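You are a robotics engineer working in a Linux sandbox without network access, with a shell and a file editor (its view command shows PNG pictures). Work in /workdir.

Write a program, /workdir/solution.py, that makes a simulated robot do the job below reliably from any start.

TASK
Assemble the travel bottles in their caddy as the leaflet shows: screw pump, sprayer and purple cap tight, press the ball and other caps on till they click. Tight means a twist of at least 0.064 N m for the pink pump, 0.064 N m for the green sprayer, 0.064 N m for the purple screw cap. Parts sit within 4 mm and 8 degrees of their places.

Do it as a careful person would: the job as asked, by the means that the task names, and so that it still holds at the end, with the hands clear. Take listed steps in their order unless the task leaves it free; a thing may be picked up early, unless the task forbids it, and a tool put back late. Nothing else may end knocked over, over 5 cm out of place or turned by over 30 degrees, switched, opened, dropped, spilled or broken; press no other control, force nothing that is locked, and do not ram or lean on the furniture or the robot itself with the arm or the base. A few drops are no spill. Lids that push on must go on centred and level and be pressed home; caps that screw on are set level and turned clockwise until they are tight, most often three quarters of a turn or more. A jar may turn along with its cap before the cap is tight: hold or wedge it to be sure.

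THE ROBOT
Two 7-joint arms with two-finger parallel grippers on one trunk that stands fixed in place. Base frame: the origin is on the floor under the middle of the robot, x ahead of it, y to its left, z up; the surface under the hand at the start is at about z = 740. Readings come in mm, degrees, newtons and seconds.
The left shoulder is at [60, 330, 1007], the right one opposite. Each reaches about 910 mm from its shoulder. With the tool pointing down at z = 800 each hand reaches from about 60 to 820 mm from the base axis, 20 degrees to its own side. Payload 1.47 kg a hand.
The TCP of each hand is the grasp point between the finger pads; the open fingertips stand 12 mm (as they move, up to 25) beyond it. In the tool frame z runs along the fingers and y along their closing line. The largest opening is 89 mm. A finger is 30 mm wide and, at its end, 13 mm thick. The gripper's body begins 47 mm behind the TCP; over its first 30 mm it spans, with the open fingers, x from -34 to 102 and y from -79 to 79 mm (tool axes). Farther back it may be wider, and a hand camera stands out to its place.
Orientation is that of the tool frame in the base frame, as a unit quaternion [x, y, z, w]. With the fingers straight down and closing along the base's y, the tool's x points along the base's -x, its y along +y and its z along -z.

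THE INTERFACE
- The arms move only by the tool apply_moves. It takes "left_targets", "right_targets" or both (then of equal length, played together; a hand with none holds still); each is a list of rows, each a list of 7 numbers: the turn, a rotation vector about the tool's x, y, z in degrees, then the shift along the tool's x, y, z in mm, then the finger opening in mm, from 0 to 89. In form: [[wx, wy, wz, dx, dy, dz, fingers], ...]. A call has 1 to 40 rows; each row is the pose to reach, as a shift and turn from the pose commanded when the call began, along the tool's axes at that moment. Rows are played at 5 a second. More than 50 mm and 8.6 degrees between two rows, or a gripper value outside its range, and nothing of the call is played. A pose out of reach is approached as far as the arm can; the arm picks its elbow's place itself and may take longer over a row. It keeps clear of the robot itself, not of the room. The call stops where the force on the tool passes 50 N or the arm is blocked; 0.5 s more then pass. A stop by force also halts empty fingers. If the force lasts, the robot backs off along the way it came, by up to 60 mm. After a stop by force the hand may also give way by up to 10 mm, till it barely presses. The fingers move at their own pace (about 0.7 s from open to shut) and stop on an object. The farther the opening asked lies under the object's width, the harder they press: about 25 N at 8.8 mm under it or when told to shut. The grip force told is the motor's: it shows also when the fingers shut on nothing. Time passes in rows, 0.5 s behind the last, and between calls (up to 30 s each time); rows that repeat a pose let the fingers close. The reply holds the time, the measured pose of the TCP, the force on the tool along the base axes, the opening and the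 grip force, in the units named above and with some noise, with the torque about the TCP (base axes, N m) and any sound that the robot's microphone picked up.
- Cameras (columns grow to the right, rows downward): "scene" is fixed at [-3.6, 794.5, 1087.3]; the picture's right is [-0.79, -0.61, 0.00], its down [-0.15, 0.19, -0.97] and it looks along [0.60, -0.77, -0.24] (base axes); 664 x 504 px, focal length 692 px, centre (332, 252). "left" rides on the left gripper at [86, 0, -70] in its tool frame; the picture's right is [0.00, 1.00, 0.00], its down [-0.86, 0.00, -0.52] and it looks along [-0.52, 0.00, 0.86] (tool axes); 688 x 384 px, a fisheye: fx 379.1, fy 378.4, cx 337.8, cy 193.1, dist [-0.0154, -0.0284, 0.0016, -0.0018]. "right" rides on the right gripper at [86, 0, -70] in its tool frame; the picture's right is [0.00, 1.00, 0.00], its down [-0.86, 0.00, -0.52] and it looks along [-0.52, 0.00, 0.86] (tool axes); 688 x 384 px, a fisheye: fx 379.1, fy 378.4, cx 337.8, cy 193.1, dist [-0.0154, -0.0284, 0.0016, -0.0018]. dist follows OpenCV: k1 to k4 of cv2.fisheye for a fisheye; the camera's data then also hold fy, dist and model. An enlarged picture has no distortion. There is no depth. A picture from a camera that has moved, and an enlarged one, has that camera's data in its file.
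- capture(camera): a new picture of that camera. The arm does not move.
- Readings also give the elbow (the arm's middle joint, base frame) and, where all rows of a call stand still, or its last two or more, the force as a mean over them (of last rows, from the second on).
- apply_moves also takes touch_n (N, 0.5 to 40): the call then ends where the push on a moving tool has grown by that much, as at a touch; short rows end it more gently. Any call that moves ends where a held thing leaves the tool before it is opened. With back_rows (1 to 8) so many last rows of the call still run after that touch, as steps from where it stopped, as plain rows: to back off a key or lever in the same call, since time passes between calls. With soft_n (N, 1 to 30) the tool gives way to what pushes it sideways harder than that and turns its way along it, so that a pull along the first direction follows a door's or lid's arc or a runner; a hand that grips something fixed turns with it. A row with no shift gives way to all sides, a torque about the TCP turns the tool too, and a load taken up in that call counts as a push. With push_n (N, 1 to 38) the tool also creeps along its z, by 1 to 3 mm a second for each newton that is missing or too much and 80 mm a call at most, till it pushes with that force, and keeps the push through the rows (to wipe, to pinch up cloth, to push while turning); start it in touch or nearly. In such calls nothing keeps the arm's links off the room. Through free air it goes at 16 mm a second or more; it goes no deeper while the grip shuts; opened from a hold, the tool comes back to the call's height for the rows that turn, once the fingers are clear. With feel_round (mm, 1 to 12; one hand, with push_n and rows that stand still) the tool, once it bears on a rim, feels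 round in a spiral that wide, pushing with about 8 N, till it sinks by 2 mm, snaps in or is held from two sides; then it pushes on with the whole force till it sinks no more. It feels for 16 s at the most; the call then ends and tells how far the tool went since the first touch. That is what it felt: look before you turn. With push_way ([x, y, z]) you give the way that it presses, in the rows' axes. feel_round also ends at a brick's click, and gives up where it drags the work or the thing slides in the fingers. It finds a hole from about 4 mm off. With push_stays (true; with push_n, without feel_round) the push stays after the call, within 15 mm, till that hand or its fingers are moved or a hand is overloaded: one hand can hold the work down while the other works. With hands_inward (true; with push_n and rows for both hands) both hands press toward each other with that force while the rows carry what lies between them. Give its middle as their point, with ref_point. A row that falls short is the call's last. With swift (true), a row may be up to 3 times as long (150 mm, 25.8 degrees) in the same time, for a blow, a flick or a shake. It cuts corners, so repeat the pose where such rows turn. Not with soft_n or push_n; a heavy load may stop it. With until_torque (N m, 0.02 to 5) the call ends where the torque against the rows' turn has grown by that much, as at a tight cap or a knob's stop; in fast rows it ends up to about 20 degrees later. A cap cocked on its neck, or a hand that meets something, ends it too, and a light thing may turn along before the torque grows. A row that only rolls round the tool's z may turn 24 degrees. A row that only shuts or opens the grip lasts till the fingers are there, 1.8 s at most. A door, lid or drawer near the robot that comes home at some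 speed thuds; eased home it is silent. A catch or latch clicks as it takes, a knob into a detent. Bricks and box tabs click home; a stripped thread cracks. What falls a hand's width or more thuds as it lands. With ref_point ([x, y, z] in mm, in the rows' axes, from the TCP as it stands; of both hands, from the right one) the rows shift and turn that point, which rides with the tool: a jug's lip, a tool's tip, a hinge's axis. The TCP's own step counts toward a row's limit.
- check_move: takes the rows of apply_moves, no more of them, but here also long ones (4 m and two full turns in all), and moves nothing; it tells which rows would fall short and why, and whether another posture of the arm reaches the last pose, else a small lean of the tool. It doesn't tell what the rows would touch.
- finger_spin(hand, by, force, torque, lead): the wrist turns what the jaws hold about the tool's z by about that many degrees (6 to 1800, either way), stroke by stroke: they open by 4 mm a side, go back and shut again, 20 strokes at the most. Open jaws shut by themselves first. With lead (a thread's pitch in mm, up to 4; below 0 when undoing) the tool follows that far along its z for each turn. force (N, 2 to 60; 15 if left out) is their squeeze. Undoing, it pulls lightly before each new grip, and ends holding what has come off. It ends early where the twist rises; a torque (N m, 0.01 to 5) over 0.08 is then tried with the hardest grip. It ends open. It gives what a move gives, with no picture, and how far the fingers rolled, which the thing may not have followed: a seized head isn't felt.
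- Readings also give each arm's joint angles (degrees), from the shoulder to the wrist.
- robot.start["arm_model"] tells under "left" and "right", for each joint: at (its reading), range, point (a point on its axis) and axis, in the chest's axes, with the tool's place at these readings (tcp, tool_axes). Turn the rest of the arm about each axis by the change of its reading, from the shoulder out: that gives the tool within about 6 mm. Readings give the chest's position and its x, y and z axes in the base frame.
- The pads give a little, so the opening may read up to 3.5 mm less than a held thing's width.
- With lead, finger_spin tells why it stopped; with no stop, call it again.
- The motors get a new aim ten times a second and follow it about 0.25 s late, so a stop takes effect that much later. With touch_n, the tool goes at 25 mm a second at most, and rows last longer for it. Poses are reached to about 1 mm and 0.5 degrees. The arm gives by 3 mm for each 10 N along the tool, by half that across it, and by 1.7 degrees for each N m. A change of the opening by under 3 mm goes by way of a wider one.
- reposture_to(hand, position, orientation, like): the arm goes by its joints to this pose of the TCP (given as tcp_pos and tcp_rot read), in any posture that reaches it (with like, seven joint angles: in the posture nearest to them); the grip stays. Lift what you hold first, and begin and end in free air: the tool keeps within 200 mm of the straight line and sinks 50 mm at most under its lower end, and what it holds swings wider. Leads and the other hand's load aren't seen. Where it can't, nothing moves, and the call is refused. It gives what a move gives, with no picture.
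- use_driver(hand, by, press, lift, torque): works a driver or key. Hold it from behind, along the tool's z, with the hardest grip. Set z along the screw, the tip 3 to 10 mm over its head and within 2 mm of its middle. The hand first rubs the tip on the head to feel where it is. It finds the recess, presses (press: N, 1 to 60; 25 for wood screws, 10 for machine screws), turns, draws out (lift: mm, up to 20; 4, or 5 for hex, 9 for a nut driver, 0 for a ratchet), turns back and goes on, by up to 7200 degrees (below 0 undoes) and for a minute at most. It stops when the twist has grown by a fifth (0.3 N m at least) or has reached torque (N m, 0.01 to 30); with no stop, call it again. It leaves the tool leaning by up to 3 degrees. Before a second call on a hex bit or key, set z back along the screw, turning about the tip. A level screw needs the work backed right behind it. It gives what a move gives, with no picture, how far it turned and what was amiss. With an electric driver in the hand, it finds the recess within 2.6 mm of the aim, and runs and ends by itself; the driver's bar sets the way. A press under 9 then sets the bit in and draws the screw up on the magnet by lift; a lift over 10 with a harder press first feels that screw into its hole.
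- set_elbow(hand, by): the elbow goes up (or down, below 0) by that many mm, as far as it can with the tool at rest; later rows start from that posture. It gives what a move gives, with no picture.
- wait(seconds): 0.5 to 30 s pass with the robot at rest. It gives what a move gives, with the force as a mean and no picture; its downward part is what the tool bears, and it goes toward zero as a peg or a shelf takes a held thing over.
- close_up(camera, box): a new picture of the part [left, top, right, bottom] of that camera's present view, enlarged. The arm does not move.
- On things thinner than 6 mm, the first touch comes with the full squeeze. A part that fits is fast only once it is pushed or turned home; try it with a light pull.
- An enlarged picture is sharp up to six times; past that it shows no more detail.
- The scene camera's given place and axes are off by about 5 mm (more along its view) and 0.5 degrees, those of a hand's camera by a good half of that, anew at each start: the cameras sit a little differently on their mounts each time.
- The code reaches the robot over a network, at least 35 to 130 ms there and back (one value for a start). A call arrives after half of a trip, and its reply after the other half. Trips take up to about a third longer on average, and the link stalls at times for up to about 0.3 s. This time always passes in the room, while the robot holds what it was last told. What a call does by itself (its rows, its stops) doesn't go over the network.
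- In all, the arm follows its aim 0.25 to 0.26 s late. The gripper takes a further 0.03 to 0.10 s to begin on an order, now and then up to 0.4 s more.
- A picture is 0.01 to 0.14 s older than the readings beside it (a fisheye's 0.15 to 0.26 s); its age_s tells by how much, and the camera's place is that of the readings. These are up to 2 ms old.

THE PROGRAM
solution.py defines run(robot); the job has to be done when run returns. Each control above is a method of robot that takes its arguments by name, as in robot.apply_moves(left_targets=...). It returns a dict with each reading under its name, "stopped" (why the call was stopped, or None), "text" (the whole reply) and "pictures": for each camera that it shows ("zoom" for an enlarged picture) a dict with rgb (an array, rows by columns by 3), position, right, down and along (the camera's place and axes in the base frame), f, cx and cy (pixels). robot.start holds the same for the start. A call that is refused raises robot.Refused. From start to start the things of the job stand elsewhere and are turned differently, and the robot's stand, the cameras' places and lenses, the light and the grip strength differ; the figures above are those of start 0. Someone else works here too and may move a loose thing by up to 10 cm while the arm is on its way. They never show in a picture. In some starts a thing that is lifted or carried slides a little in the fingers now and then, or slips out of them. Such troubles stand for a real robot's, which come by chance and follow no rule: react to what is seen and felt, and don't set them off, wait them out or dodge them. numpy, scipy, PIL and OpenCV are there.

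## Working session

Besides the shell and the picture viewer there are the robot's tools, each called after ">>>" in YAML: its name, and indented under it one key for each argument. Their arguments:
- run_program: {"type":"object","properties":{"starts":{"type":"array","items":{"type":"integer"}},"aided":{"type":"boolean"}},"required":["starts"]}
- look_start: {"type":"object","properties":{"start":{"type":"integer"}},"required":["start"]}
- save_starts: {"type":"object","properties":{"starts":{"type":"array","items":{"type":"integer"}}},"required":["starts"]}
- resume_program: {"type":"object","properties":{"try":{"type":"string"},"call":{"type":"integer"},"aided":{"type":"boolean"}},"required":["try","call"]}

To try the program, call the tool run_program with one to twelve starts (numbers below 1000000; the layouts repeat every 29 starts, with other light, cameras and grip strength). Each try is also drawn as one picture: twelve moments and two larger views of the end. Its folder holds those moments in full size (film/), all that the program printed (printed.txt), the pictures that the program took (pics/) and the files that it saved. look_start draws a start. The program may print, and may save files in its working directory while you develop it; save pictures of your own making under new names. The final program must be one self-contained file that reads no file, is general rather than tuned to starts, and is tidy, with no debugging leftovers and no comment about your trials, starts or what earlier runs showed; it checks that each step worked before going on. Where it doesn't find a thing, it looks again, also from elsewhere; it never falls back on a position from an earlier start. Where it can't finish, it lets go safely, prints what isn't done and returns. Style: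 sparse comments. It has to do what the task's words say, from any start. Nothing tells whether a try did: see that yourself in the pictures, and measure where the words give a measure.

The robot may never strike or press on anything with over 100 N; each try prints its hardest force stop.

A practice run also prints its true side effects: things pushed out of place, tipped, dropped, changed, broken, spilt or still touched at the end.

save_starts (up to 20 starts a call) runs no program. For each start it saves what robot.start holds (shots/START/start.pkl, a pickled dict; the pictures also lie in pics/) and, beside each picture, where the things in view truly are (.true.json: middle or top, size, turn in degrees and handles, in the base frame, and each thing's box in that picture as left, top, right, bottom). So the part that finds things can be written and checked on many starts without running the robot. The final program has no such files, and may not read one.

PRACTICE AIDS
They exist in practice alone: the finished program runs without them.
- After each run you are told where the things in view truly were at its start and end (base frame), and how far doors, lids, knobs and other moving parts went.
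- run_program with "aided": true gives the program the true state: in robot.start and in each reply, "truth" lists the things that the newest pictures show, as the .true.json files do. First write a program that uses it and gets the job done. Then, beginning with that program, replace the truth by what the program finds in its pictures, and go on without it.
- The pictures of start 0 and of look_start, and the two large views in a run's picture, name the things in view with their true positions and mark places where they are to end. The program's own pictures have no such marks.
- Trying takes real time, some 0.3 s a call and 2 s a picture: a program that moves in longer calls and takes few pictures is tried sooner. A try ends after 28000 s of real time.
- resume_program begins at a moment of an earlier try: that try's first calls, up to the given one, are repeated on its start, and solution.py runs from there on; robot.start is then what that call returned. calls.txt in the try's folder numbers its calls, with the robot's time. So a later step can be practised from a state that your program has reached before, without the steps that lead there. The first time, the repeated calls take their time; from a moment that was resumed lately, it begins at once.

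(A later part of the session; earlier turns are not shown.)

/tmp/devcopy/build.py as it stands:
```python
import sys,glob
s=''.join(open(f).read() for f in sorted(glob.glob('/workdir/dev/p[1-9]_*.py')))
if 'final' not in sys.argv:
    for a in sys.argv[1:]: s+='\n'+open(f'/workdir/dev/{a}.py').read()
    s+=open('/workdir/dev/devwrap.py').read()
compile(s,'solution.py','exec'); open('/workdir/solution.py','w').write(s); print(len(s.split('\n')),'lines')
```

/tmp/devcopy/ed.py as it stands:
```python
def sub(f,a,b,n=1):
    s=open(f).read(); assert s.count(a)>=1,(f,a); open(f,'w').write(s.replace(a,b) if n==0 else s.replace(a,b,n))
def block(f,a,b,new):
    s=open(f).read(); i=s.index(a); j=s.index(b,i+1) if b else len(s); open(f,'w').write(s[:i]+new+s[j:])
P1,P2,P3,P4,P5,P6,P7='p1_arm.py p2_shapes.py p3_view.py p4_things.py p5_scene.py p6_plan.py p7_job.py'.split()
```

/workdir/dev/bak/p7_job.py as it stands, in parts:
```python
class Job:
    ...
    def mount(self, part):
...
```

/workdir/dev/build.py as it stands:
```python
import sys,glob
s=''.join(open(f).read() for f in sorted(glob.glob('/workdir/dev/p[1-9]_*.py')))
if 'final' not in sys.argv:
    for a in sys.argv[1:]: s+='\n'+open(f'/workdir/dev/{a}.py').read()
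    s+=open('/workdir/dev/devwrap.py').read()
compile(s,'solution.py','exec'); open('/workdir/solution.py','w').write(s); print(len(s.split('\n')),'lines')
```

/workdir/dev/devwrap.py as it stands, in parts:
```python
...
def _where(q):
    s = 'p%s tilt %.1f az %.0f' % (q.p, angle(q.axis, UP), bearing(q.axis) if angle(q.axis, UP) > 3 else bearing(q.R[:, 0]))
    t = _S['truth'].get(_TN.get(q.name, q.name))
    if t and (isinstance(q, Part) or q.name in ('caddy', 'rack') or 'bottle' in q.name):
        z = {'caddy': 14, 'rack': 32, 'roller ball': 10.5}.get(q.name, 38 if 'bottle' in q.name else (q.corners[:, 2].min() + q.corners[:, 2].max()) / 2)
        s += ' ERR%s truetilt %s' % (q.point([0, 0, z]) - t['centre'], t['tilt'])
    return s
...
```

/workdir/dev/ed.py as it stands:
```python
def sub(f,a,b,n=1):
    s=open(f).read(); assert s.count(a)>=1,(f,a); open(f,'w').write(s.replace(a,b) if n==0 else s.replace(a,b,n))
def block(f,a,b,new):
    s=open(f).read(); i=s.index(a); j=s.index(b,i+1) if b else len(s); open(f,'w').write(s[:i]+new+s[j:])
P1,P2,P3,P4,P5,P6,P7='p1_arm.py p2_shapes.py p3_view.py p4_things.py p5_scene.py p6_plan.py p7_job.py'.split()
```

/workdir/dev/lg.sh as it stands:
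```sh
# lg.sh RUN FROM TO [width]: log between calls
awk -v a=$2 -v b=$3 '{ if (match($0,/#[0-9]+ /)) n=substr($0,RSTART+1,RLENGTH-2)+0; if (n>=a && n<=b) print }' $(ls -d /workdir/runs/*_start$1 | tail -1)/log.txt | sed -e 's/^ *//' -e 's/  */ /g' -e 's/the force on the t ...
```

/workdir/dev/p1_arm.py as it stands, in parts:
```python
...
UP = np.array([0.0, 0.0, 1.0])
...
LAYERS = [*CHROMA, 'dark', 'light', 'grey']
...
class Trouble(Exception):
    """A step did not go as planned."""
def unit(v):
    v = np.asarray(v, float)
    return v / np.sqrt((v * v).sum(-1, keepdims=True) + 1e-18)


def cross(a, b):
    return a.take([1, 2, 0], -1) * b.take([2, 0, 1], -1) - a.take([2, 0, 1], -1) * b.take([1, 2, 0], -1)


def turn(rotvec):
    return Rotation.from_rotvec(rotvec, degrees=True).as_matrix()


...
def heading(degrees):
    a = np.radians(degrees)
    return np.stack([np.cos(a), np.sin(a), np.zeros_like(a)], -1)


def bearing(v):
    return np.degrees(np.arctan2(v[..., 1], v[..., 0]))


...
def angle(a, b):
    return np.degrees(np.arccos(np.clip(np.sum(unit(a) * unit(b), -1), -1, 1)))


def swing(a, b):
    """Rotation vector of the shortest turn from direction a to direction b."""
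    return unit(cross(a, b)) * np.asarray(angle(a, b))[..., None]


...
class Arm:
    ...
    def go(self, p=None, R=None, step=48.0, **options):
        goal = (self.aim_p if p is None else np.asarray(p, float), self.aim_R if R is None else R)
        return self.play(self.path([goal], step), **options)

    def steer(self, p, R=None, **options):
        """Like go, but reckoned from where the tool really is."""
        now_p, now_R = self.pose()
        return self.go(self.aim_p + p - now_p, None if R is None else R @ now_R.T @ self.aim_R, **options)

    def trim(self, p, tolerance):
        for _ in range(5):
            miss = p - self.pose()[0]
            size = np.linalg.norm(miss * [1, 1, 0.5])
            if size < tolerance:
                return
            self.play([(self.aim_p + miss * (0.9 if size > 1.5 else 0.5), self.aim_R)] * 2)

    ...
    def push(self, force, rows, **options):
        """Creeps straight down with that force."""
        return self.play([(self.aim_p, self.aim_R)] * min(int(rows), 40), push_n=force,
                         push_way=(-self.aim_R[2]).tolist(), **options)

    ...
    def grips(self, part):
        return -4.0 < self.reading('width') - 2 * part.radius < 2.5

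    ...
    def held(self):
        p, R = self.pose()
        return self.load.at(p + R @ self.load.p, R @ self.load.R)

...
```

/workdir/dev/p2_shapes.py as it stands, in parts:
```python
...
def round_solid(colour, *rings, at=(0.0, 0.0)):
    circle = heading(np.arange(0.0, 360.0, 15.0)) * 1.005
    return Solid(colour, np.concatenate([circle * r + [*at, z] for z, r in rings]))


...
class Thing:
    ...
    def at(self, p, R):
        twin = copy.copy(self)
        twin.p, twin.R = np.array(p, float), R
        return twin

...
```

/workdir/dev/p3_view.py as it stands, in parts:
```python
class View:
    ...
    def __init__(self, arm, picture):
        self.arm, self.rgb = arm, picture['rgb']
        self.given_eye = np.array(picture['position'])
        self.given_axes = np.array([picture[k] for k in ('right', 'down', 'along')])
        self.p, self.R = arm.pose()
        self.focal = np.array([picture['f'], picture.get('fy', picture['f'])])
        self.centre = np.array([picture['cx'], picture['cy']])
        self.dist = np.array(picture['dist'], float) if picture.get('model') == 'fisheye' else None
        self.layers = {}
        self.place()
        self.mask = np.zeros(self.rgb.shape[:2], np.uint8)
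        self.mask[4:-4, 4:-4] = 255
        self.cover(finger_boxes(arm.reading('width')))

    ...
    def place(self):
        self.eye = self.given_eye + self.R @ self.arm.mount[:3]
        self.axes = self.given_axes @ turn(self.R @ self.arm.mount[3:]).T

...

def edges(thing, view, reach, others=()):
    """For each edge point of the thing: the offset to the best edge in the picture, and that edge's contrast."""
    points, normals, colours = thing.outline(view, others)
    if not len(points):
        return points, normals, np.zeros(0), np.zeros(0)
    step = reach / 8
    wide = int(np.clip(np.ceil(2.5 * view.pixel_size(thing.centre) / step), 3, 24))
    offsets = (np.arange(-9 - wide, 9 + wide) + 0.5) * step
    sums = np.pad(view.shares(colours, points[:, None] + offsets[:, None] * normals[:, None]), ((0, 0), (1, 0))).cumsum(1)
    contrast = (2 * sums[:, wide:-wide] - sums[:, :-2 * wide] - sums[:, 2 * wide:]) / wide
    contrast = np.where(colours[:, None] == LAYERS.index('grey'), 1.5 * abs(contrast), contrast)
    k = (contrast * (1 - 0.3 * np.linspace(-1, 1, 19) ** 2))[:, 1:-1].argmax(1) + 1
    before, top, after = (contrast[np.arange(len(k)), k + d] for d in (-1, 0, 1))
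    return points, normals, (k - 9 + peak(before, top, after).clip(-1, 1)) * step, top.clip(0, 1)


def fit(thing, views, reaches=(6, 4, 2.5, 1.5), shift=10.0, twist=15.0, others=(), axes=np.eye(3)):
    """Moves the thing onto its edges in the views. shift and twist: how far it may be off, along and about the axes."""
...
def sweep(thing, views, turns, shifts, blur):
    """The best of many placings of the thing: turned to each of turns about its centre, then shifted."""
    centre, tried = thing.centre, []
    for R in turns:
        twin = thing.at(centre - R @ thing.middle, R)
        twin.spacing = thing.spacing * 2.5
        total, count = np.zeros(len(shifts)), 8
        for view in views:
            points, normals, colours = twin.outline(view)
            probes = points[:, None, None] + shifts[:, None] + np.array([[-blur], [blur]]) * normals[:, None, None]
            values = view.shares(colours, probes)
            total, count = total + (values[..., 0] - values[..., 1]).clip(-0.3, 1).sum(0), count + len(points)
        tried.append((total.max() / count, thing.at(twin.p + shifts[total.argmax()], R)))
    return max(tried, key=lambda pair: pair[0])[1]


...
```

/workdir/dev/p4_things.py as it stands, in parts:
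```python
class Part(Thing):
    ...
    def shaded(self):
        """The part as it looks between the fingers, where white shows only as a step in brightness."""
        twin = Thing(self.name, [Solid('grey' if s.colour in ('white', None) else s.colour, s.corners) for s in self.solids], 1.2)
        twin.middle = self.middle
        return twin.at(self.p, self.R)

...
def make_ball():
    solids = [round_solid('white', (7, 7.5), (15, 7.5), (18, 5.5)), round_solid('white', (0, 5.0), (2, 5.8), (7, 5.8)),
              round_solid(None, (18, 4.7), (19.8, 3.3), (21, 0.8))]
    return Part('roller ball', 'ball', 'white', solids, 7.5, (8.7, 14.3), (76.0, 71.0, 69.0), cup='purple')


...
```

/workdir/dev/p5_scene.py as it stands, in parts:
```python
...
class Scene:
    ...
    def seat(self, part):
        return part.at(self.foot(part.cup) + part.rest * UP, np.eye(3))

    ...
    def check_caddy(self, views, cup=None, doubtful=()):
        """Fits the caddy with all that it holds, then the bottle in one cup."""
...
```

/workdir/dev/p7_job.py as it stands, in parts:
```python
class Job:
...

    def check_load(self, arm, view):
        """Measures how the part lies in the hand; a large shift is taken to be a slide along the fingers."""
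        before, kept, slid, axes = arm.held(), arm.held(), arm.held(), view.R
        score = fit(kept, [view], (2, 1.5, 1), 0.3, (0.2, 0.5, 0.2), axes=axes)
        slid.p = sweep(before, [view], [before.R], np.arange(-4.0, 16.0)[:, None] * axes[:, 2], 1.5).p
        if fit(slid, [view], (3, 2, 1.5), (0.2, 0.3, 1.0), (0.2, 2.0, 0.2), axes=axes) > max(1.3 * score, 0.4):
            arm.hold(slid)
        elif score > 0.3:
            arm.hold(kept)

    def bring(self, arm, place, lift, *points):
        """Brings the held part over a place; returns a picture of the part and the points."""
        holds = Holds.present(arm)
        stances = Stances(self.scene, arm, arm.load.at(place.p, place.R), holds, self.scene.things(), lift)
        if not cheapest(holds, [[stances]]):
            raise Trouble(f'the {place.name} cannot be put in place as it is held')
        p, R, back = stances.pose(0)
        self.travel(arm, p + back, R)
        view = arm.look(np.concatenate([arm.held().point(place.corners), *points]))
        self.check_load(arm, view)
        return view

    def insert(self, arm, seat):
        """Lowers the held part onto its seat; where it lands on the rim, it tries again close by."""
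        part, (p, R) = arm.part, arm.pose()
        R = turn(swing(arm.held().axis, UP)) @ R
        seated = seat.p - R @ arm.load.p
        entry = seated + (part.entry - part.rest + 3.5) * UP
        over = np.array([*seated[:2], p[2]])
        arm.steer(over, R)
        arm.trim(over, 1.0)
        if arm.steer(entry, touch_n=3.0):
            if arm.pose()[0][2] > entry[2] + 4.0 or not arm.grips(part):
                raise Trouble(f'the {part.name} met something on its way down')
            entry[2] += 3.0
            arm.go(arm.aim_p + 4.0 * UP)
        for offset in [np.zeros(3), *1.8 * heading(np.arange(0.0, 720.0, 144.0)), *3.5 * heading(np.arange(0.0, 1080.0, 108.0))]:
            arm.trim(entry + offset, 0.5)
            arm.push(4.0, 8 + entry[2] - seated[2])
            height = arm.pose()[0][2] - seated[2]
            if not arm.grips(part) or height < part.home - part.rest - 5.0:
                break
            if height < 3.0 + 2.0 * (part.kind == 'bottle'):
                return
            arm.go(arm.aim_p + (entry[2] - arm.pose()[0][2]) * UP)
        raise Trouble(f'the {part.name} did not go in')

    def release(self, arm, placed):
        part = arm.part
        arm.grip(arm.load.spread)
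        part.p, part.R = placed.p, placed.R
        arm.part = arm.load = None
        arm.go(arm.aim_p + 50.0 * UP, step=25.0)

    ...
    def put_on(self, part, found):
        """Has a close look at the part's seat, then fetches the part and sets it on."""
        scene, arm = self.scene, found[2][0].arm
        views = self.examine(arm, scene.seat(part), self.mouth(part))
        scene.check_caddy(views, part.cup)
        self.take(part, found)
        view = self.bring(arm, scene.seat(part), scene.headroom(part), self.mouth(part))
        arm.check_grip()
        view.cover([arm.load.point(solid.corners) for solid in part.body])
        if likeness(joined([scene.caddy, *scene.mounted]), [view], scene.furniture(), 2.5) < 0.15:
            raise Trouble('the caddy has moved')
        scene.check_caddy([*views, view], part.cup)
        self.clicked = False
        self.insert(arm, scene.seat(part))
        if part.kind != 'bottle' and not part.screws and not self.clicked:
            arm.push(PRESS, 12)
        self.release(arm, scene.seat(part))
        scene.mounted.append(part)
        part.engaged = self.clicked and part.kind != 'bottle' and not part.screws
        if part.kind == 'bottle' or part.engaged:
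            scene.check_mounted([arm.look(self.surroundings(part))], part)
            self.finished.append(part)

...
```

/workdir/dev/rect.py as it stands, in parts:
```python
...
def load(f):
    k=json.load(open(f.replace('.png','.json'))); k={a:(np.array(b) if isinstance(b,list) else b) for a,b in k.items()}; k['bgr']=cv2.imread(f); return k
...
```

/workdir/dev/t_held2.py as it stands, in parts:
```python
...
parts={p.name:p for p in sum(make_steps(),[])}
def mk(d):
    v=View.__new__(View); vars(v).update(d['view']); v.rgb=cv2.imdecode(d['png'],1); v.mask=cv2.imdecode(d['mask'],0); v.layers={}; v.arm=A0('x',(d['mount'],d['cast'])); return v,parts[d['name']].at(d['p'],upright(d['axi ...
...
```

View /workdir/dev/v.png

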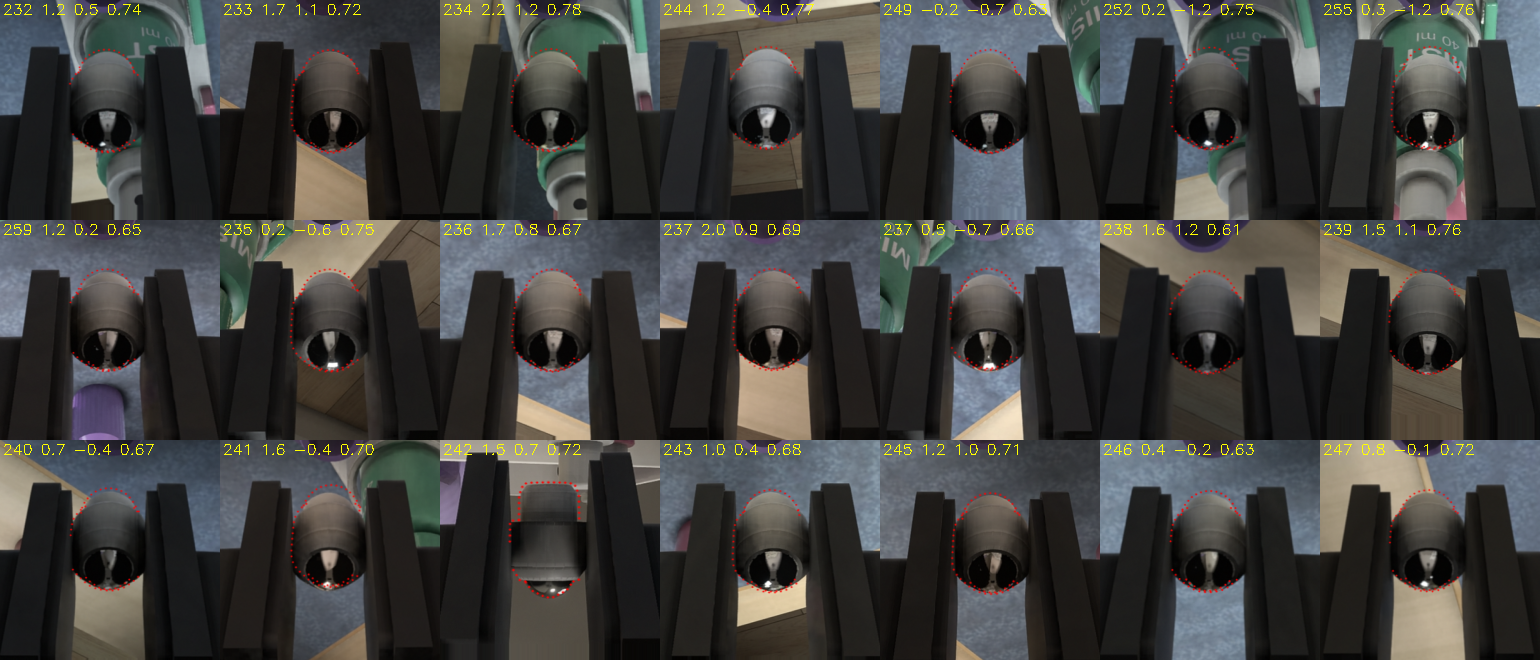

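```bash
cd /workdir/dev; python3 - <<'E'
from ed import *
sub(P4,"round_solid('white', (0, 5.0), (2, 5.8), (7, 5.8))","round_solid('white', (0, 4.9), (1.5, 5.4), (7, 5.4))")
block(P7,"    def check_load(self, arm, view):","    def bring",'''    def check_load(self, arm, view):
        """Measures how the part lies in the hand. A large shift is a slide along the fingers; the pads allow none sideways."""
        before, axes = arm.held(), view.R
        kept, slid = before.shaded(), before.shaded()
        twist = (2.0, 1.0, 2.0) if before.kind == 'pump' else 0.5
        score = fit(kept, [view], (3, 2, 1.5, 1), (0.8 if before.kind == 'ball' else 0.3, 1.0, 0.25), twist, axes=axes)
        slid.p = sweep(kept, [view], [kept.R], np.arange(-4.0, 16.0)[:, None] * axes[:, 2], 1.0).p
        other = fit(slid, [view], (3, 2, 1.5, 1), (0.2, 1.0, 1.0), np.add(twist, [0.0, 1.0, 0.0]), axes=axes)
        found = slid if other > 1.15 * score else kept
        if max(score, other) > 0.35:
            aside = (found.centre - view.p) @ axes[:, 1]
            arm.load = arm.load.at((found.p - view.p) @ axes - [0.0, aside, 0.0], axes.T @ found.R)
            arm.mount[1] -= np.clip(0.8 * aside, -1.5, 1.5)

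''')
sub(P3,"""            total, count = total + (values[..., 0] - values[..., 1]).clip(-0.3, 1).sum(0), count + len(points)
""","""            total, count = total + steps(colours, values[..., 0] - values[..., 1]).clip(-0.3, 1).sum(0), count + len(points)
""")
sub(P3,"""    contrast = (2 * sums[:, wide:-wide] - sums[:, :-2 * wide] - sums[:, 2 * wide:]) / wide
    contrast = np.where(colours[:, None] == LAYERS.index('grey'), 1.5 * abs(contrast), contrast)
""","""    contrast = steps(colours, (2 * sums[:, wide:-wide] - sums[:, :-2 * wide] - sums[:, 2 * wide:]) / wide)
""")
sub(P3,"def edges(thing, view, reach, others=()):",'''def steps(colours, contrast):
    """Grey may be lighter or darker than what lies behind it."""
    return np.where(colours[:, None] == LAYERS.index('grey'), 1.5 * abs(contrast), contrast)


def edges(thing, view, reach, others=()):''')
sub(P3,"steps(colours,","either_way(colours,",0)
sub(P3,'''        self.layers = {}
        self.place()
''','''        self.layers = {}
        self.place()
''')
sub(P7,'''        self.check_load(arm, view)
        return view
''','''        self.check_load(arm, view)
        view.place()
        return view
''')
sub(P7,'''        scene.check_caddy([*views, view], part.cup)
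        self.clicked''','''        for earlier in views:
            earlier.place()
        scene.check_caddy([*views, view], part.cup)
        self.clicked''')
E
cat > t_held5.py <<'E'
from t_held2 import *
class FA(Arm):
    def __init__(s,v,q):
        s.v=v; s.mount=v.arm.mount.copy(); s.load=q.at((q.p-v.p)@v.R,v.R.T@q.R)
    def pose(s): return s.v.p,s.v.R
for kind in 'ball','cap','bottle','pump':
  for slide in (0,3,7,12):
    res=[]
    for d in D:
        if parts[d['name']].kind!=kind or d['true']>10: continue
        v,q=mk(d); q.p=q.p-((q.centre-v.p)@v.R[:,1])*v.R[:,1]; a=FA(v,q.at(q.p-slide*v.R[:,2],q.R)); Job.check_load(None,a,v); s=a.held()
        e=d['err']+(s.centre-q.centre); ax=np.array([unit(cross(v.R[:,1],UP)),v.R[:,1],UP])
        res.append([*ax@(e-d['ref']+0.88*v.R[:,1]),d['true']-angle(s.axis,UP),a.mount[1]-v.arm.mount[1],int(d['run'])])
    r=np.array(res); bad=r[(abs(r[:,:2]).max(1)>2.5)|(abs(r[:,2])>3)]
    print(kind,slide,'mean',r[:,:5].mean(0),'rms',np.sqrt((r[:,:5]**2).mean(0)),'bad',len(bad),len(r),bad[:3,[0,1,2,5]].round(1).tolist())
E
python3 t_held5.py
```

```text
ball 0 mean [ 0.23 -0.13 -0.22  0.61 -0.61] rms [0.79 0.75 0.45 0.78 0.7 ] bad 0 21 []
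ball 3 mean [-1.97 -0.13  2.25  0.6  -0.56] rms [2.26 0.75 2.47 0.77 0.72] bad 7 21 [[-2.7, 1.3, 3.0, 244.0], [-3.2, 1.1, 2.2, 249.0], [-3.4, -1.2, 2.0, 252.0]]
ball 7 mean [ 0.77 -0.13 -0.35  0.28 -0.3 ] rms [2.07 0.75 2.4  0.63 0.75] bad 6 21 [[4.5, 1.1, 6.7, 232.0], [2.8, -0.8, -4.1, 233.0], [2.6, 1.3, -3.1, 244.0]]
ball 12 mean [ 3.08 -0.13  3.56  0.46 -0.1 ] rms [3.37 0.75 8.63 0.68 0.65] bad 16 21 [[4.0, 1.1, 11.5, 232.0], [3.6, -0.8, -4.6, 233.0], [3.3, 1.3, -3.8, 244.0]]
cap 0 mean [ 0.34 -0.08 -0.17  0.1  -0.73] rms [0.84 0.7  0.76 0.39 0.81] bad 1 61 [[0.1, -1.6, -3.2, 236.0]]
cap 3 mean [-0.66 -0.08  1.3  -0.16 -0.77] rms [1.26 0.7  1.65 0.53 0.86] bad 5 61 [[-0.0, 0.2, 3.2, 244.0], [-2.9, 0.1, 1.8, 252.0], [3.9, 2.3, 0.7, 237.0]]
cap 7 mean [ 0.12 -0.08  0.27 -0.2  -0.76] rms [1.05 0.7  1.18 0.47 0.85] bad 3 61 [[4.5, 2.3, 0.7, 237.0], [-2.8, -0.2, 1.1, 242.0], [0.7, -0.4, 7.0, 247.0]]
cap 12 mean [ 0.22 -0.08  0.26 -0.17 -0.76] rms [0.95 0.7  1.68 0.47 0.85] bad 2 61 [[4.3, 2.3, 0.8, 237.0], [0.7, -0.4, 12.0, 247.0]]
bottle 0 mean [ 0.24 -0.07  0.19 -0.27 -0.66] rms [0.66 0.65 0.62 0.45 0.74] bad 0 60 []
bottle 3 mean [-0.64 -0.07  1.81 -1.14 -0.69] rms [1.19 0.65 2.01 1.24 0.76] bad 5 60 [[3.1, -0.4, 1.0, 232.0], [-1.5, -0.7, 3.1, 233.0], [-1.3, 1.1, 3.0, 249.0]]
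bottle 7 mean [-0.21 -0.07  0.89 -0.76 -0.68] rms [1.1  0.65 1.28 0.98 0.76] bad 1 60 [[5.1, -0.4, 4.2, 232.0]]
bottle 12 mean [ 0.14 -0.07  0.46 -0.49 -0.67] rms [0.75 0.65 0.81 0.64 0.75] bad 0 60 []
pump 0 mean [-0.65  0.07  0.65  0.49 -0.72] rms [1.51 0.9  0.91 1.11 0.77] bad 4 46 [[-3.1, -0.5, 0.2, 243.0], [-3.5, -0.4, 0.6, 243.0], [-3.0, -0.2, 1.0, 243.0]]
pump 3 mean [-1.79  0.07  1.08  0.15 -0.71] rms [2.48 0.9  1.5  1.51 0.77] bad 17 46 [[-4.8, -0.6, 2.6, 233.0], [-4.2, -0.7, 2.3, 233.0], [-2.3, -0.2, 3.0, 244.0]]
pump 7 mean [-0.17  0.07  0.51 -0.23 -0.72] rms [1.65 0.9  1.15 1.38 0.78] bad 5 46 [[5.8, -0.5, 5.3, 238.0], [-2.8, -0.5, -0.2, 243.0], [-3.0, -0.4, 0.1, 243.0]]
pump 12 mean [ 0.29  0.07  0.78 -0.27 -0.69] rms [2.96 0.9  2.06 1.38 0.76] bad 6 46 [[16.3, -0.5, 10.9, 238.0], [-2.7, -0.5, -0.2, 243.0], [-3.1, -0.4, 0.3, 243.0]]
```

```bash
cd /workdir/dev; for s in 031_start235 031_start236 031_start243 031_start247 030_start252; do echo == $s; grep -h -B3 -A4 "TROUBLE.*met something" /workdir/runs/$s/log.txt | sed -e 's/  */ /g' -e 's/the force on the tool changed by as much as was asked; the commanded pose is now the pose measured/touch/' | cut -c1-190; grep -h -A30 "TROUBLE.*met something" /workdir/runs/$s/log.txt | grep "fit " | head -2| sed -e 's/  */ /g'; done
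```

```text
== 031_start235
 > insert left green sprayer
 #407 l 1 t513 [365.2 -77.9 917. ] F [0.4 1.3 0. ] Tz -0.01 w 24.9 g 27.8 j [ 48 36 22 78 -29 100 -25] 
 #408 l 2 {'touch_n': 3.0} t514 [365. -78.8 900.5] F [ 0.2 -1. -0.1] Tz 0.0 w 24.9 g 27.8 j [ 48 37 22 79 -29 98 -24] ["stopped in row 1 (left hand): the force on the tool changed by as much
 !! TROUBLE the green sprayer met something on its way down
> withdraw
 #409 l 3 t516 [362.6 -77. 972.8] F [-0.5 0.1 0. ] Tz -0.01 w 24.9 g 27.4 j [ 48 34 22 72 -28 107 -28] 
 #410 r 1 t517 [ 302.7 -599.4 1060.7] F [-0.7 0.9 0. ] Tz -0.01 w 44.6 g 0.0 j [ 2 -31 -38 123 -19 82 18] 
> shelve left
 fit green sprayer [415] like 0.70 moved [-0.9 -0.9 -0.1] p[528.1 107.7 791.2] tilt 90.1 az 135 ERR[-1.3 0.1 1.3] truetilt 88
 fit green sprayer [415] like 0.72 moved [-1. -0.8 -0. ] p[528. 107.7 791.1] tilt 88.8 az 135 ERR[-1.4 0.1 0.9] truetilt 88
== 031_start236
 > insert left pink pump
 #256 l 1 t300 [516.8 64.1 914.7] F [ 0.5 0. -0.8] Tz 0.04 w 24.7 g 20.4 j [16 33 4 82 23 90 43] 
 #257 l 2 {'touch_n': 3.0} t301 [517.4 63.7 897.3] F [-0.2 -0.6 1.2] Tz -0.03 w 24.7 g 20.9 j [16 34 4 84 23 88 42] ["stopped in row 1 (left hand): the force on the tool changed by as much a
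 !! TROUBLE the pink pump met something on its way down
> withdraw
 #258 l 3 t303 [518.1 65.3 966.3] F [-0.1 0.6 -1.7] Tz 0.02 w 24.7 g 20.6 j [16 31 4 77 23 96 45] 
 #259 r 1 t304 [ 300.8 -600.6 1059.4] F [-0.5 -0.6 -0.9] Tz 0.0 w 88.5 g 0.0 j [ 96 26 -152 124 12 80 -12] 
> shelve left
 fit pink pump [265] like 0.59 moved [ 0.6 -0.5 0. ] p[446.2 258.9 789.6] tilt 89.7 az -135 ERR[ 1.1 -1.2 0.5] truetilt 85
 fit pink pump [265] like 0.66 moved [ 0.6 -0.8 0. ] p[446.2 258.7 789.2] tilt 87.1 az -134 ERR[ 1.1 -1.4 -0.1] truetilt 85
== 031_start243
 > insert left green sprayer
 #224 l 1 t283 [570.1 172.5 915.1] F [ 1.1 0.7 -0.1] Tz 0.0 w 25.0 g 28.0 j [-22 40 40 82 4 86 56] 
 #225 l 2 {'touch_n': 3.0} t284 [570.7 172. 898.2] F [-0.5 0.6 1.1] Tz 0.03 w 25.0 g 28.3 j [-22 41 39 83 4 84 55] ["stopped in row 1 (left hand): the force on the tool changed by as much as
 !! TROUBLE the green sprayer met something on its way down
> withdraw
 #226 l 3 t286 [571.4 170.4 967.8] F [-0.9 -0.6 0.1] Tz 0.01 w 25.0 g 28.2 j [-21 38 40 76 6 94 58] 
 #227 r 1 t287 [ 298.6 -599.4 1062. ] F [0.3 0.9 0. ] Tz 0.03 w 45.1 g 0.1 j [-147 52 128 121 -39 97 38] 
> shelve left
--
 > insert left green sprayer
 #333 l 1 t448 [568.8 171.3 917.5] F [-0.2 0.8 0. ] Tz 0.02 w 24.8 g 28.2 j [-30 45 53 81 -4 87 61] 
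 #334 l 2 {'touch_n': 3.0} t450 [568.9 171. 901.2] F [0.3 0.2 1.5] Tz 0.0 w 24.8 g 27.9 j [-29 46 52 83 -5 85 61] ["stopped in row 1 (left hand): the force on the tool changed by as much as 
 !! TROUBLE the green sprayer met something on its way down
> withdraw
 #335 l 3 t451 [569.5 172.2 970.2] F [-0.3 0.3 -0.4] Tz -0.02 w 24.8 g 27.8 j [-28 42 52 76 -2 94 62] 
 #336 r 1 t452 [ 293.4 -600.4 1057. ] F [ 0.2 0.9 -0.7] Tz 0.04 w 54.7 g 0.1 j [-128 75 131 119 -54 115 53] 
> shelve left
--
 > insert left pink pump
 #560 l 1 t750 [628.3 181. 917. ] F [ 0.8 0.4 -0.4] Tz 0.01 w 24.7 g 27.8 j [-7 40 14 74 22 84 59] 
 #561 l 2 {'touch_n': 3.0} t752 [628.6 180.3 899.7] F [-0.7 -0.3 1.3] Tz 0.02 w 24.7 g 27.9 j [-7 41 14 75 23 83 58] ["stopped in row 1 (left hand): the force on the tool changed by as much 
 !! TROUBLE the pink pump met something on its way down
> withdraw
 #562 l 3 t753 [627.8 182.1 969. ] F [ 1. -0.5 -0.7] Tz 0.02 w 24.7 g 27.5 j [-7 38 14 68 23 91 62] 
 #563 r 1 t754 [ 300.4 -601. 1057.4] F [0.2 0. 0.2] Tz 0.03 w 65.0 g 0.1 j [-23 -25 -21 124 -8 79 8] 
> shelve left
 fit green sprayer [233] like 0.65 moved [-0.9 -1.3 0. ] p[432.5 -73.6 792.1] tilt 89.8 az 135 ERR[-0.9 -1.3 1.1] truetilt 86
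 fit green sprayer [233] like 0.64 moved [-1.3 -0.9 0.2] p[432.6 -73.8 791.8] tilt 90.5 az 134 ERR[-0.8 -1.5 0.9] truetilt 86
== 031_start247
 #277 r 1 t334 [541.6 74.9 915.2] F [-0.4 0.2 -0.6] Tz 0.0 w 25.0 g 27.5 j [ 98 54 -60 90 -12 56 -84] 
 #278 r 2 t335 [541.9 73.6 914. ] F [ 0.4 -0.2 0.2] Tz -0.03 w 25.0 g 28.1 j [ 98 54 -60 90 -12 56 -84] 
 #279 r 2 {'touch_n': 3.0} t337 [543.3 73.2 899.8] F [ 0. -0.4 1.5] Tz -0.04 w 25.0 g 28.1 j [ 98 56 -60 90 -11 54 -83] ["stopped in row 1 (right hand): the force on the tool changed by as m
 !! TROUBLE the pink pump met something on its way down
> withdraw
 #280 l 1 t338 [ 375.8 432.9 1060. ] F [0.7 0.4 0.2] Tz 0.0 w 44.8 g 0.1 j [-173 31 161 128 -10 81 10] 
 #281 r 3 t339 [542.4 73.1 971. ] F [ 0.2 -0.3 -0.1] Tz -0.01 w 25.0 g 28.3 j [ 99 50 -62 87 -14 60 -87] 
> shelve right
 fit pink pump [287] like 0.64 moved [-0.8 -1.2 -0.1] p[ 379.7 -159.7 789.6] tilt 89.9 az 135 ERR[-1.4 0.3 0.6] truetilt 87
 fit pink pump [287] like 0.66 moved [-1. -1. 0.] p[ 379.9 -160. 788.5] tilt 86.9 az 134 ERR[-1.2 0.1 -0.8] truetilt 87
== 030_start252
 > insert right pink cap
 #753 r 1 t918 [432.7 169.2 906.5] F [ 0.4 -0.3 0.6] Tz 0.01 w 24.9 g 28.1 j [43 33 13 82 -8 66 20] 
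 #754 r 1 {'touch_n': 3.0} t920 [433. 167.8 889.1] F [-1.5 0.2 0.2] Tz 0.02 w 24.9 g 27.8 j [43 34 13 84 -8 63 20] ["stopped in row 1 (right hand): the force on the tool changed by as much a
 !! TROUBLE the pink cap met something on its way down
> withdraw
 #755 l 1 t920 [ 299.5 601.2 1058.7] F [-0.1 0.1 -0.8] Tz 0.03 w 44.9 g 0.0 j [-23 -24 -21 124 -9 80 8] 
 #756 r 3 t922 [432. 167.4 957.6] F [ 0.3 -0.7 -0.3] Tz 0.0 w 24.9 g 27.9 j [44 32 14 76 -7 73 19] 
> shelve right
 fit pink cap [761] like 0.54 moved [ 0.4 -0.6 0.1] p[435.3 28.1 775.2] tilt 0.2 az -136 ERR[ 0.3 -0.9 -0.8] truetilt 0
 fit pink cap [761] like 0.55 moved [ 0.7 -0.7 0.4] p[435.5 27.9 775.4] tilt 0.3 az -136 ERR[ 0.6 -1. -0.6] truetilt 0
```

```bash
cd /workdir/dev; python3 - <<'E'
from ed import *
block(P7,"    def insert(self, arm, seat):","    def release",'''    def thread(self, arm, entry):
        """Lowers the held part to its entry; a tube or edge that lands on something starts again from one side."""
        over = np.array([*entry[:2], arm.pose()[0][2]])
        sides = heading(bearing(arm.aim_R[:, 1]) + np.array([90.0, -90.0, 0.0, 180.0]))
        for offset in [np.zeros(3), *(3.2 if arm.part.kind == 'pump' else 1.8) * sides]:
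            arm.trim(over + offset, 1.0)
            if not arm.steer(entry, touch_n=3.0):
                return entry
            height = arm.pose()[0][2]
            if not arm.grips(arm.part):
                break
            arm.go(arm.aim_p + 5.0 * UP)
            if height < entry[2] + 4.0:
                return entry + 3.0 * UP
            over[2] = height + 5.0
        raise Trouble(f'the {arm.part.name} met something on its way down')

    def insert(self, arm, seat):
        """Lowers the held part onto its seat; where it lands on the rim, it tries again close by."""
        part, (p, R) = arm.part, arm.pose()
        R = turn(swing(arm.held().axis, UP)) @ R
        seated = seat.p - R @ arm.load.p
        arm.steer(np.array([*seated[:2], p[2]]), R)
        entry = self.thread(arm, seated + (part.entry - part.rest + 3.5) * UP)
        for offset in [np.zeros(3), *1.6 * heading(np.arange(0.0, 720.0, 120.0) + [0, 0, 0, 60, 60, 60]),
                       *3.0 * heading(np.arange(0.0, 1080.0, 108.0))]:
            arm.trim(entry + offset, 0.5)
            arm.push(4.0, 8 + entry[2] - seated[2])
            height = arm.pose()[0][2] - seated[2]
            if not arm.grips(part) or height < part.home - part.rest - 5.0:
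                break
            if height < 3.0 + 2.0 * (part.kind == 'bottle'):
                return
            arm.go(arm.aim_p + (entry[2] - arm.pose()[0][2]) * UP)
        raise Trouble(f'the {part.name} did not go in')

''')
sub(P7,'''        for offset in [np.zeros(3), *1.6 * heading(np.arange(0.0, 720.0, 120.0) + [0, 0, 0, 60, 60, 60]),
                       *3.0 * heading(np.arange(0.0, 1080.0, 108.0))]:
''','''        for offset in [np.zeros(3), *1.6 * heading(np.arange(0.0, 720.0, 144.0)), *3.0 * heading(np.arange(0.0, 1080.0, 108.0))]:
''')
sub(P7,"slid.p = sweep(kept, [view], [kept.R], np.arange(-4.0, 16.0)[:, None] * axes[:, 2], 1.0).p","slid.p = slid.p + axes[:, 1] * ((kept.centre - slid.centre) @ axes[:, 1])\n        slid = sweep(slid, [view], [slid.R], np.arange(-4.0, 16.0)[:, None] * axes[:, 2], 1.0)")
E
python3 t_held5.py | cut -c1-130; sed -i 's/other > 1.15 \* score/other > 1.05 * score/' p7_job.py; python3 t_held5.py | cut -c1-130
```

```text
ball 0 mean [ 0.23 -0.13 -0.22  0.61 -0.61] rms [0.79 0.75 0.45 0.78 0.7 ] bad 0 21 []
ball 3 mean [-1.77 -0.13  2.24  0.57 -0.6 ] rms [2.24 0.75 2.44 0.78 0.7 ] bad 7 21 [[-2.7, 1.3, 3.0, 244.0], [-3.2, 1.1, 2.2, 249
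ball 7 mean [ 1.26 -0.13 -1.06  0.34 -0.29] rms [1.61 0.75 2.25 0.64 0.75] bad 3 21 [[4.5, 1.1, 6.7, 232.0], [1.7, -0.8, -3.2, 233
ball 12 mean [ 1.3  -0.13  2.68  0.43 -0.05] rms [2.74 0.75 6.95 0.69 0.66] bad 8 21 [[4.0, 1.1, 11.5, 232.0], [2.2, -0.4, -3.4, 2
cap 0 mean [ 0.34 -0.08 -0.17  0.1  -0.73] rms [0.84 0.7  0.76 0.39 0.81] bad 1 61 [[0.1, -1.6, -3.2, 236.0]]
cap 3 mean [-0.31 -0.08  0.99 -0.06 -0.77] rms [1.2  0.7  1.65 0.45 0.86] bad 5 61 [[-0.0, 0.2, 3.2, 244.0], [-2.9, 0.1, 1.8, 252.
cap 7 mean [ 0.2  -0.08  0.2  -0.18 -0.76] rms [0.97 0.7  1.13 0.47 0.85] bad 2 61 [[4.5, 2.3, 0.7, 237.0], [0.7, -0.4, 7.0, 247.0
cap 12 mean [ 0.2  -0.08  0.28 -0.17 -0.76] rms [0.95 0.7  1.68 0.47 0.85] bad 2 61 [[4.3, 2.3, 0.8, 237.0], [0.7, -0.4, 12.0, 247
bottle 0 mean [ 0.24 -0.07  0.19 -0.27 -0.66] rms [0.66 0.65 0.62 0.45 0.74] bad 0 60 []
bottle 3 mean [-0.58 -0.07  1.74 -1.08 -0.69] rms [1.16 0.65 2.   1.2  0.76] bad 5 60 [[3.1, -0.4, 1.0, 232.0], [-1.5, -0.7, 3.1, 
bottle 7 mean [ 0.12 -0.07  0.43 -0.48 -0.68] rms [0.72 0.65 0.77 0.63 0.76] bad 1 60 [[2.5, -0.4, 0.2, 232.0]]
bottle 12 mean [ 0.12 -0.07  0.46 -0.5  -0.66] rms [0.76 0.65 0.81 0.65 0.74] bad 1 60 [[2.8, -0.4, 0.5, 232.0]]
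pump 0 mean [-0.65  0.07  0.65  0.49 -0.72] rms [1.51 0.9  0.91 1.11 0.77] bad 4 46 [[-3.1, -0.5, 0.2, 243.0], [-3.5, -0.4, 0.6, 2
pump 3 mean [-1.27  0.07  1.    0.16 -0.72] rms [2.22 0.9  1.44 1.51 0.77] bad 16 46 [[-4.8, -0.6, 2.6, 233.0], [-4.2, -0.7, 2.3, 
pump 7 mean [-0.2   0.07  0.38 -0.15 -0.71] rms [1.42 0.9  0.84 1.34 0.77] bad 4 46 [[-2.8, -0.5, -0.2, 243.0], [-3.1, -0.4, 0.3, 
pump 12 mean [-0.14  0.07  0.46 -0.14 -0.64] rms [1.52 0.9  0.98 1.33 0.71] bad 5 46 [[-3.0, -0.5, 0.1, 243.0], [-3.2, -0.4, 0.4, 
ball 0 mean [ 0.23 -0.13 -0.22  0.61 -0.61] rms [0.79 0.75 0.45 0.78 0.7 ] bad 0 21 []
ball 3 mean [-1.77 -0.13  2.24  0.57 -0.6 ] rms [2.24 0.75 2.44 0.78 0.7 ] bad 7 21 [[-2.7, 1.3, 3.0, 244.0], [-3.2, 1.1, 2.2, 249
ball 7 mean [ 1.26 -0.13 -1.06  0.34 -0.29] rms [1.61 0.75 2.25 0.64 0.75] bad 3 21 [[4.5, 1.1, 6.7, 232.0], [1.7, -0.8, -3.2, 233
ball 12 mean [ 1.21 -0.13  2.82  0.41 -0.1 ] rms [2.63 0.75 7.2  0.67 0.72] bad 8 21 [[4.0, 1.1, 11.5, 232.0], [2.2, -0.4, -3.4, 2
cap 0 mean [ 0.37 -0.08 -0.18  0.09 -0.73] rms [0.97 0.7  0.76 0.41 0.81] bad 2 61 [[0.1, -1.6, -3.2, 236.0], [4.5, 2.3, 0.7, 237.
cap 3 mean [-0.2  -0.08  0.71 -0.08 -0.77] rms [1.2  0.7  1.36 0.45 0.85] bad 3 61 [[-2.9, 0.1, 1.8, 252.0], [4.3, 2.3, 0.8, 237.0
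cap 7 mean [ 0.2  -0.08  0.2  -0.18 -0.76] rms [0.97 0.7  1.13 0.47 0.85] bad 2 61 [[4.5, 2.3, 0.7, 237.0], [0.7, -0.4, 7.0, 247.0
cap 12 mean [ 0.2  -0.08  0.28 -0.17 -0.76] rms [0.95 0.7  1.68 0.47 0.85] bad 2 61 [[4.3, 2.3, 0.8, 237.0], [0.7, -0.4, 12.0, 247
bottle 0 mean [ 0.26 -0.07  0.16 -0.25 -0.66] rms [0.63 0.65 0.54 0.43 0.74] bad 0 60 []
bottle 3 mean [-0.42 -0.07  1.28 -0.92 -0.68] rms [1.08 0.65 1.64 1.11 0.76] bad 4 60 [[3.1, -0.4, 1.0, 232.0], [-1.5, -0.7, 3.1, 
bottle 7 mean [ 0.12 -0.07  0.43 -0.48 -0.68] rms [0.72 0.65 0.77 0.63 0.76] bad 1 60 [[2.5, -0.4, 0.2, 232.0]]
bottle 12 mean [ 0.12 -0.07  0.46 -0.5  -0.66] rms [0.76 0.65 0.81 0.65 0.74] bad 1 60 [[2.8, -0.4, 0.5, 232.0]]
pump 0 mean [-0.69  0.07  0.61  0.43 -0.72] rms [1.52 0.9  0.91 1.16 0.77] bad 4 46 [[-3.1, -0.5, 0.2, 243.0], [-3.5, -0.4, 0.6, 2
pump 3 mean [-0.47  0.07  0.44 -0.06 -0.73] rms [1.67 0.9  0.95 1.46 0.78] bad 7 46 [[-3.8, -0.0, 2.3, 235.0], [-2.9, 0.9, 0.3, 24
pump 7 mean [-0.2   0.07  0.38 -0.15 -0.71] rms [1.42 0.9  0.84 1.34 0.77] bad 4 46 [[-2.8, -0.5, -0.2, 243.0], [-3.1, -0.4, 0.3, 
pump 12 mean [-0.14  0.07  0.46 -0.14 -0.64] rms [1.52 0.9  0.98 1.33 0.71] bad 5 46 [[-3.0, -0.5, 0.1, 243.0], [-3.2, -0.4, 0.4, 
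```

```bash
cd /workdir/dev; python3 - <<'E'
from ed import *
sub(P7,"other > 1.05 * score","other > 1.08 * score")
sub(P7,"""        slid.p = slid.p + axes[:, 1] * ((kept.centre - slid.centre) @ axes[:, 1])
        slid = sweep(slid, [view], [slid.R], np.arange(-4.0, 16.0)[:, None] * axes[:, 2], 1.0)
""","""        aside = (kept.centre - view.p) @ axes[:, 1]
        slid = sweep(slid, [view], [slid.R], np.arange(-4.0, 16.0)[:, None] * axes[:, 2] + aside * axes[:, 1], 1.0)
""")
sub('devwrap.py',"if t and (isinstance(q, Part) or q.name in ('caddy', 'rack') or 'bottle' in q.name):","if t and q.name not in ('board','leaflet','basket','shirt'):")
E
for s in 031_start245 031_start247; do echo == $s; grep -h -B9 -A2 "TROUBLE.*in the way" /workdir/runs/$s/log.txt | sed -e 's/  */ /g' -e 's/the force on the tool changed by as much as was asked; the commanded pose is now the pose measured/touch/' | cut -c1-230; done; grep -c "in the way to" /workdir/runs/0[23]*/log.txt | grep -v ":0"
```

```text
== 031_start245
 fit pink bottle [180, 184] like 0.77 moved [ 0.1 -0.1 0. ] p[367.8 93.8 751.2] tilt 0.0 az -0 ERR[-0.2 -1.2 -0.8] truetilt 0
 > take pink pump (7.14,339,(right,right))
 > route right [440.2 -2.5 832.4] yaw94/lean49
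 #186 r 14 t215 [439.8 -4.1 832.6] F [-0.3 -1.2 0. ] Tz 0.02 w 34.6 g 0.1 j [-104 -23 127 132 91 60 -135] 
 > check_loose (v188) pink pump
 fit pink pump [188] like 0.66 moved [ 0.9 -0.7 -0. ] p[439.5 19.4 761.5] tilt 94.3 az -86 ERR[ 1.2 -2.2 -0.1] truetilt 94
 #189 r 1 t217 [441.1 -3.4 804.7] F [ 0. 0.2 -0.1] Tz -0.01 w 34.6 g 0.1 j [-106 -29 129 131 95 64 -139] 
 > close_on right pink pump [441.1 -3.2 777.4] yaw94/lean49
 #190 r 1 {'touch_n': 4.0} t218 [441.8 -3.4 787. ] F [0.3 0.9 0. ] Tz 0.0 w 34.6 g 0.0 j [-108 -31 132 130 97 64 -141] ["stopped in row 1 (right hand): the force on the tool changed by as much as was asked; the commanded pose now 
 !! TROUBLE something is in the way to the pink pump
> withdraw
 #191 l 1 t220 [ 330.3 528.5 1058.4] F [ 0. -0.3 -0.2] Tz 0.02 w 53.6 g 0.0 j [-19 -29 -14 128 -6 80 6] 
== 031_start247
 > take green sprayer (7.45,429,(left,left))
 > route left [378.8 -77.6 830.6] yaw-90/lean51
 #502 l 9 t632 [380.9 -77.8 906. ] F [ 0.9 0.1 -0.8] Tz 0.0 w 34.8 g 0.1 j [ 10 3 34 136 87 33 -121] 
 #503 l 4 t634 [379.1 -76.7 832.9] F [-1.2 -0.1 0.2] Tz 0.0 w 34.8 g 0.0 j [ 14 15 30 134 99 29 -139] 
 > check_loose (v505) green sprayer
 fit green sprayer [505] like 0.72 moved [ 0.2 0.5 -0. ] p[ 378.9 -101.8 764. ] tilt 106.0 az 90 ERR[-1.1 -0. -0.2] truetilt 106
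 #506 l 1 t636 [376.9 -78.4 803.1] F [-0.3 -0.3 0.5] Tz -0.02 w 34.8 g 0.0 j [ 15 21 30 133 104 28 -147] 
 > close_on left green sprayer [378.9 -77.1 775.6] yaw-90/lean51
 #507 l 1 {'touch_n': 4.0} t638 [379.3 -74.7 775. ] F [-0.5 0.6 0.5] Tz 0.02 w 34.8 g 0.1 j [ 16 26 28 131 107 28 -153] ["stopped in row 1 (left hand): the force on the tool changed by as much as was asked; the commanded pose now 
 !! TROUBLE something is in the way to the green sprayer
> withdraw
 #508 l 1 t640 [379.5 -74.7 774.2] F [ 0.6 -0.7 0.9] Tz -0.03 w 44.9 g 0.2 j [ 16 26 28 131 107 28 -153] 
/workdir/runs/020_start129/log.txt:2
/workdir/runs/023_start129/log.txt:1
/workdir/runs/031_start245/log.txt:1
/workdir/runs/031_start247/log.txt:1
```

```bash
cd /workdir/dev; python3 t_held5.py | cut -c1-100 | grep " 0 mean\| 7 mean"; mkdir -p bak/v31; cp p[1-7]_*.py devwrap.py bak/v31/; python3 build.py
```

```text
ball 0 mean [ 0.23 -0.13 -0.22  0.61 -0.61] rms [0.79 0.75 0.45 0.78 0.7 ] bad 0 21 []
ball 7 mean [ 1.26 -0.13 -0.98  0.31 -0.33] rms [1.61 0.75 2.17 0.61 0.75] bad 3 21 [[4.5, 1.1, 6.7,
cap 0 mean [ 0.37 -0.08 -0.18  0.09 -0.73] rms [0.97 0.7  0.76 0.41 0.81] bad 2 61 [[0.1, -1.6, -3.2
cap 7 mean [ 0.21 -0.08  0.19 -0.18 -0.76] rms [0.96 0.7  1.13 0.47 0.85] bad 2 61 [[4.5, 2.3, 0.7, 
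bottle 0 mean [ 0.26 -0.07  0.16 -0.25 -0.66] rms [0.63 0.65 0.54 0.43 0.74] bad 0 60 []
bottle 7 mean [ 0.12 -0.07  0.44 -0.48 -0.68] rms [0.73 0.65 0.78 0.63 0.76] bad 1 60 [[2.5, -0.4, 0
pump 0 mean [-0.69  0.07  0.61  0.43 -0.72] rms [1.52 0.9  0.91 1.16 0.77] bad 4 46 [[-3.1, -0.5, 0.
pump 7 mean [-0.2   0.07  0.38 -0.15 -0.71] rms [1.42 0.9  0.84 1.34 0.77] bad 4 46 [[-2.8, -0.5, -0
2023 lines
```

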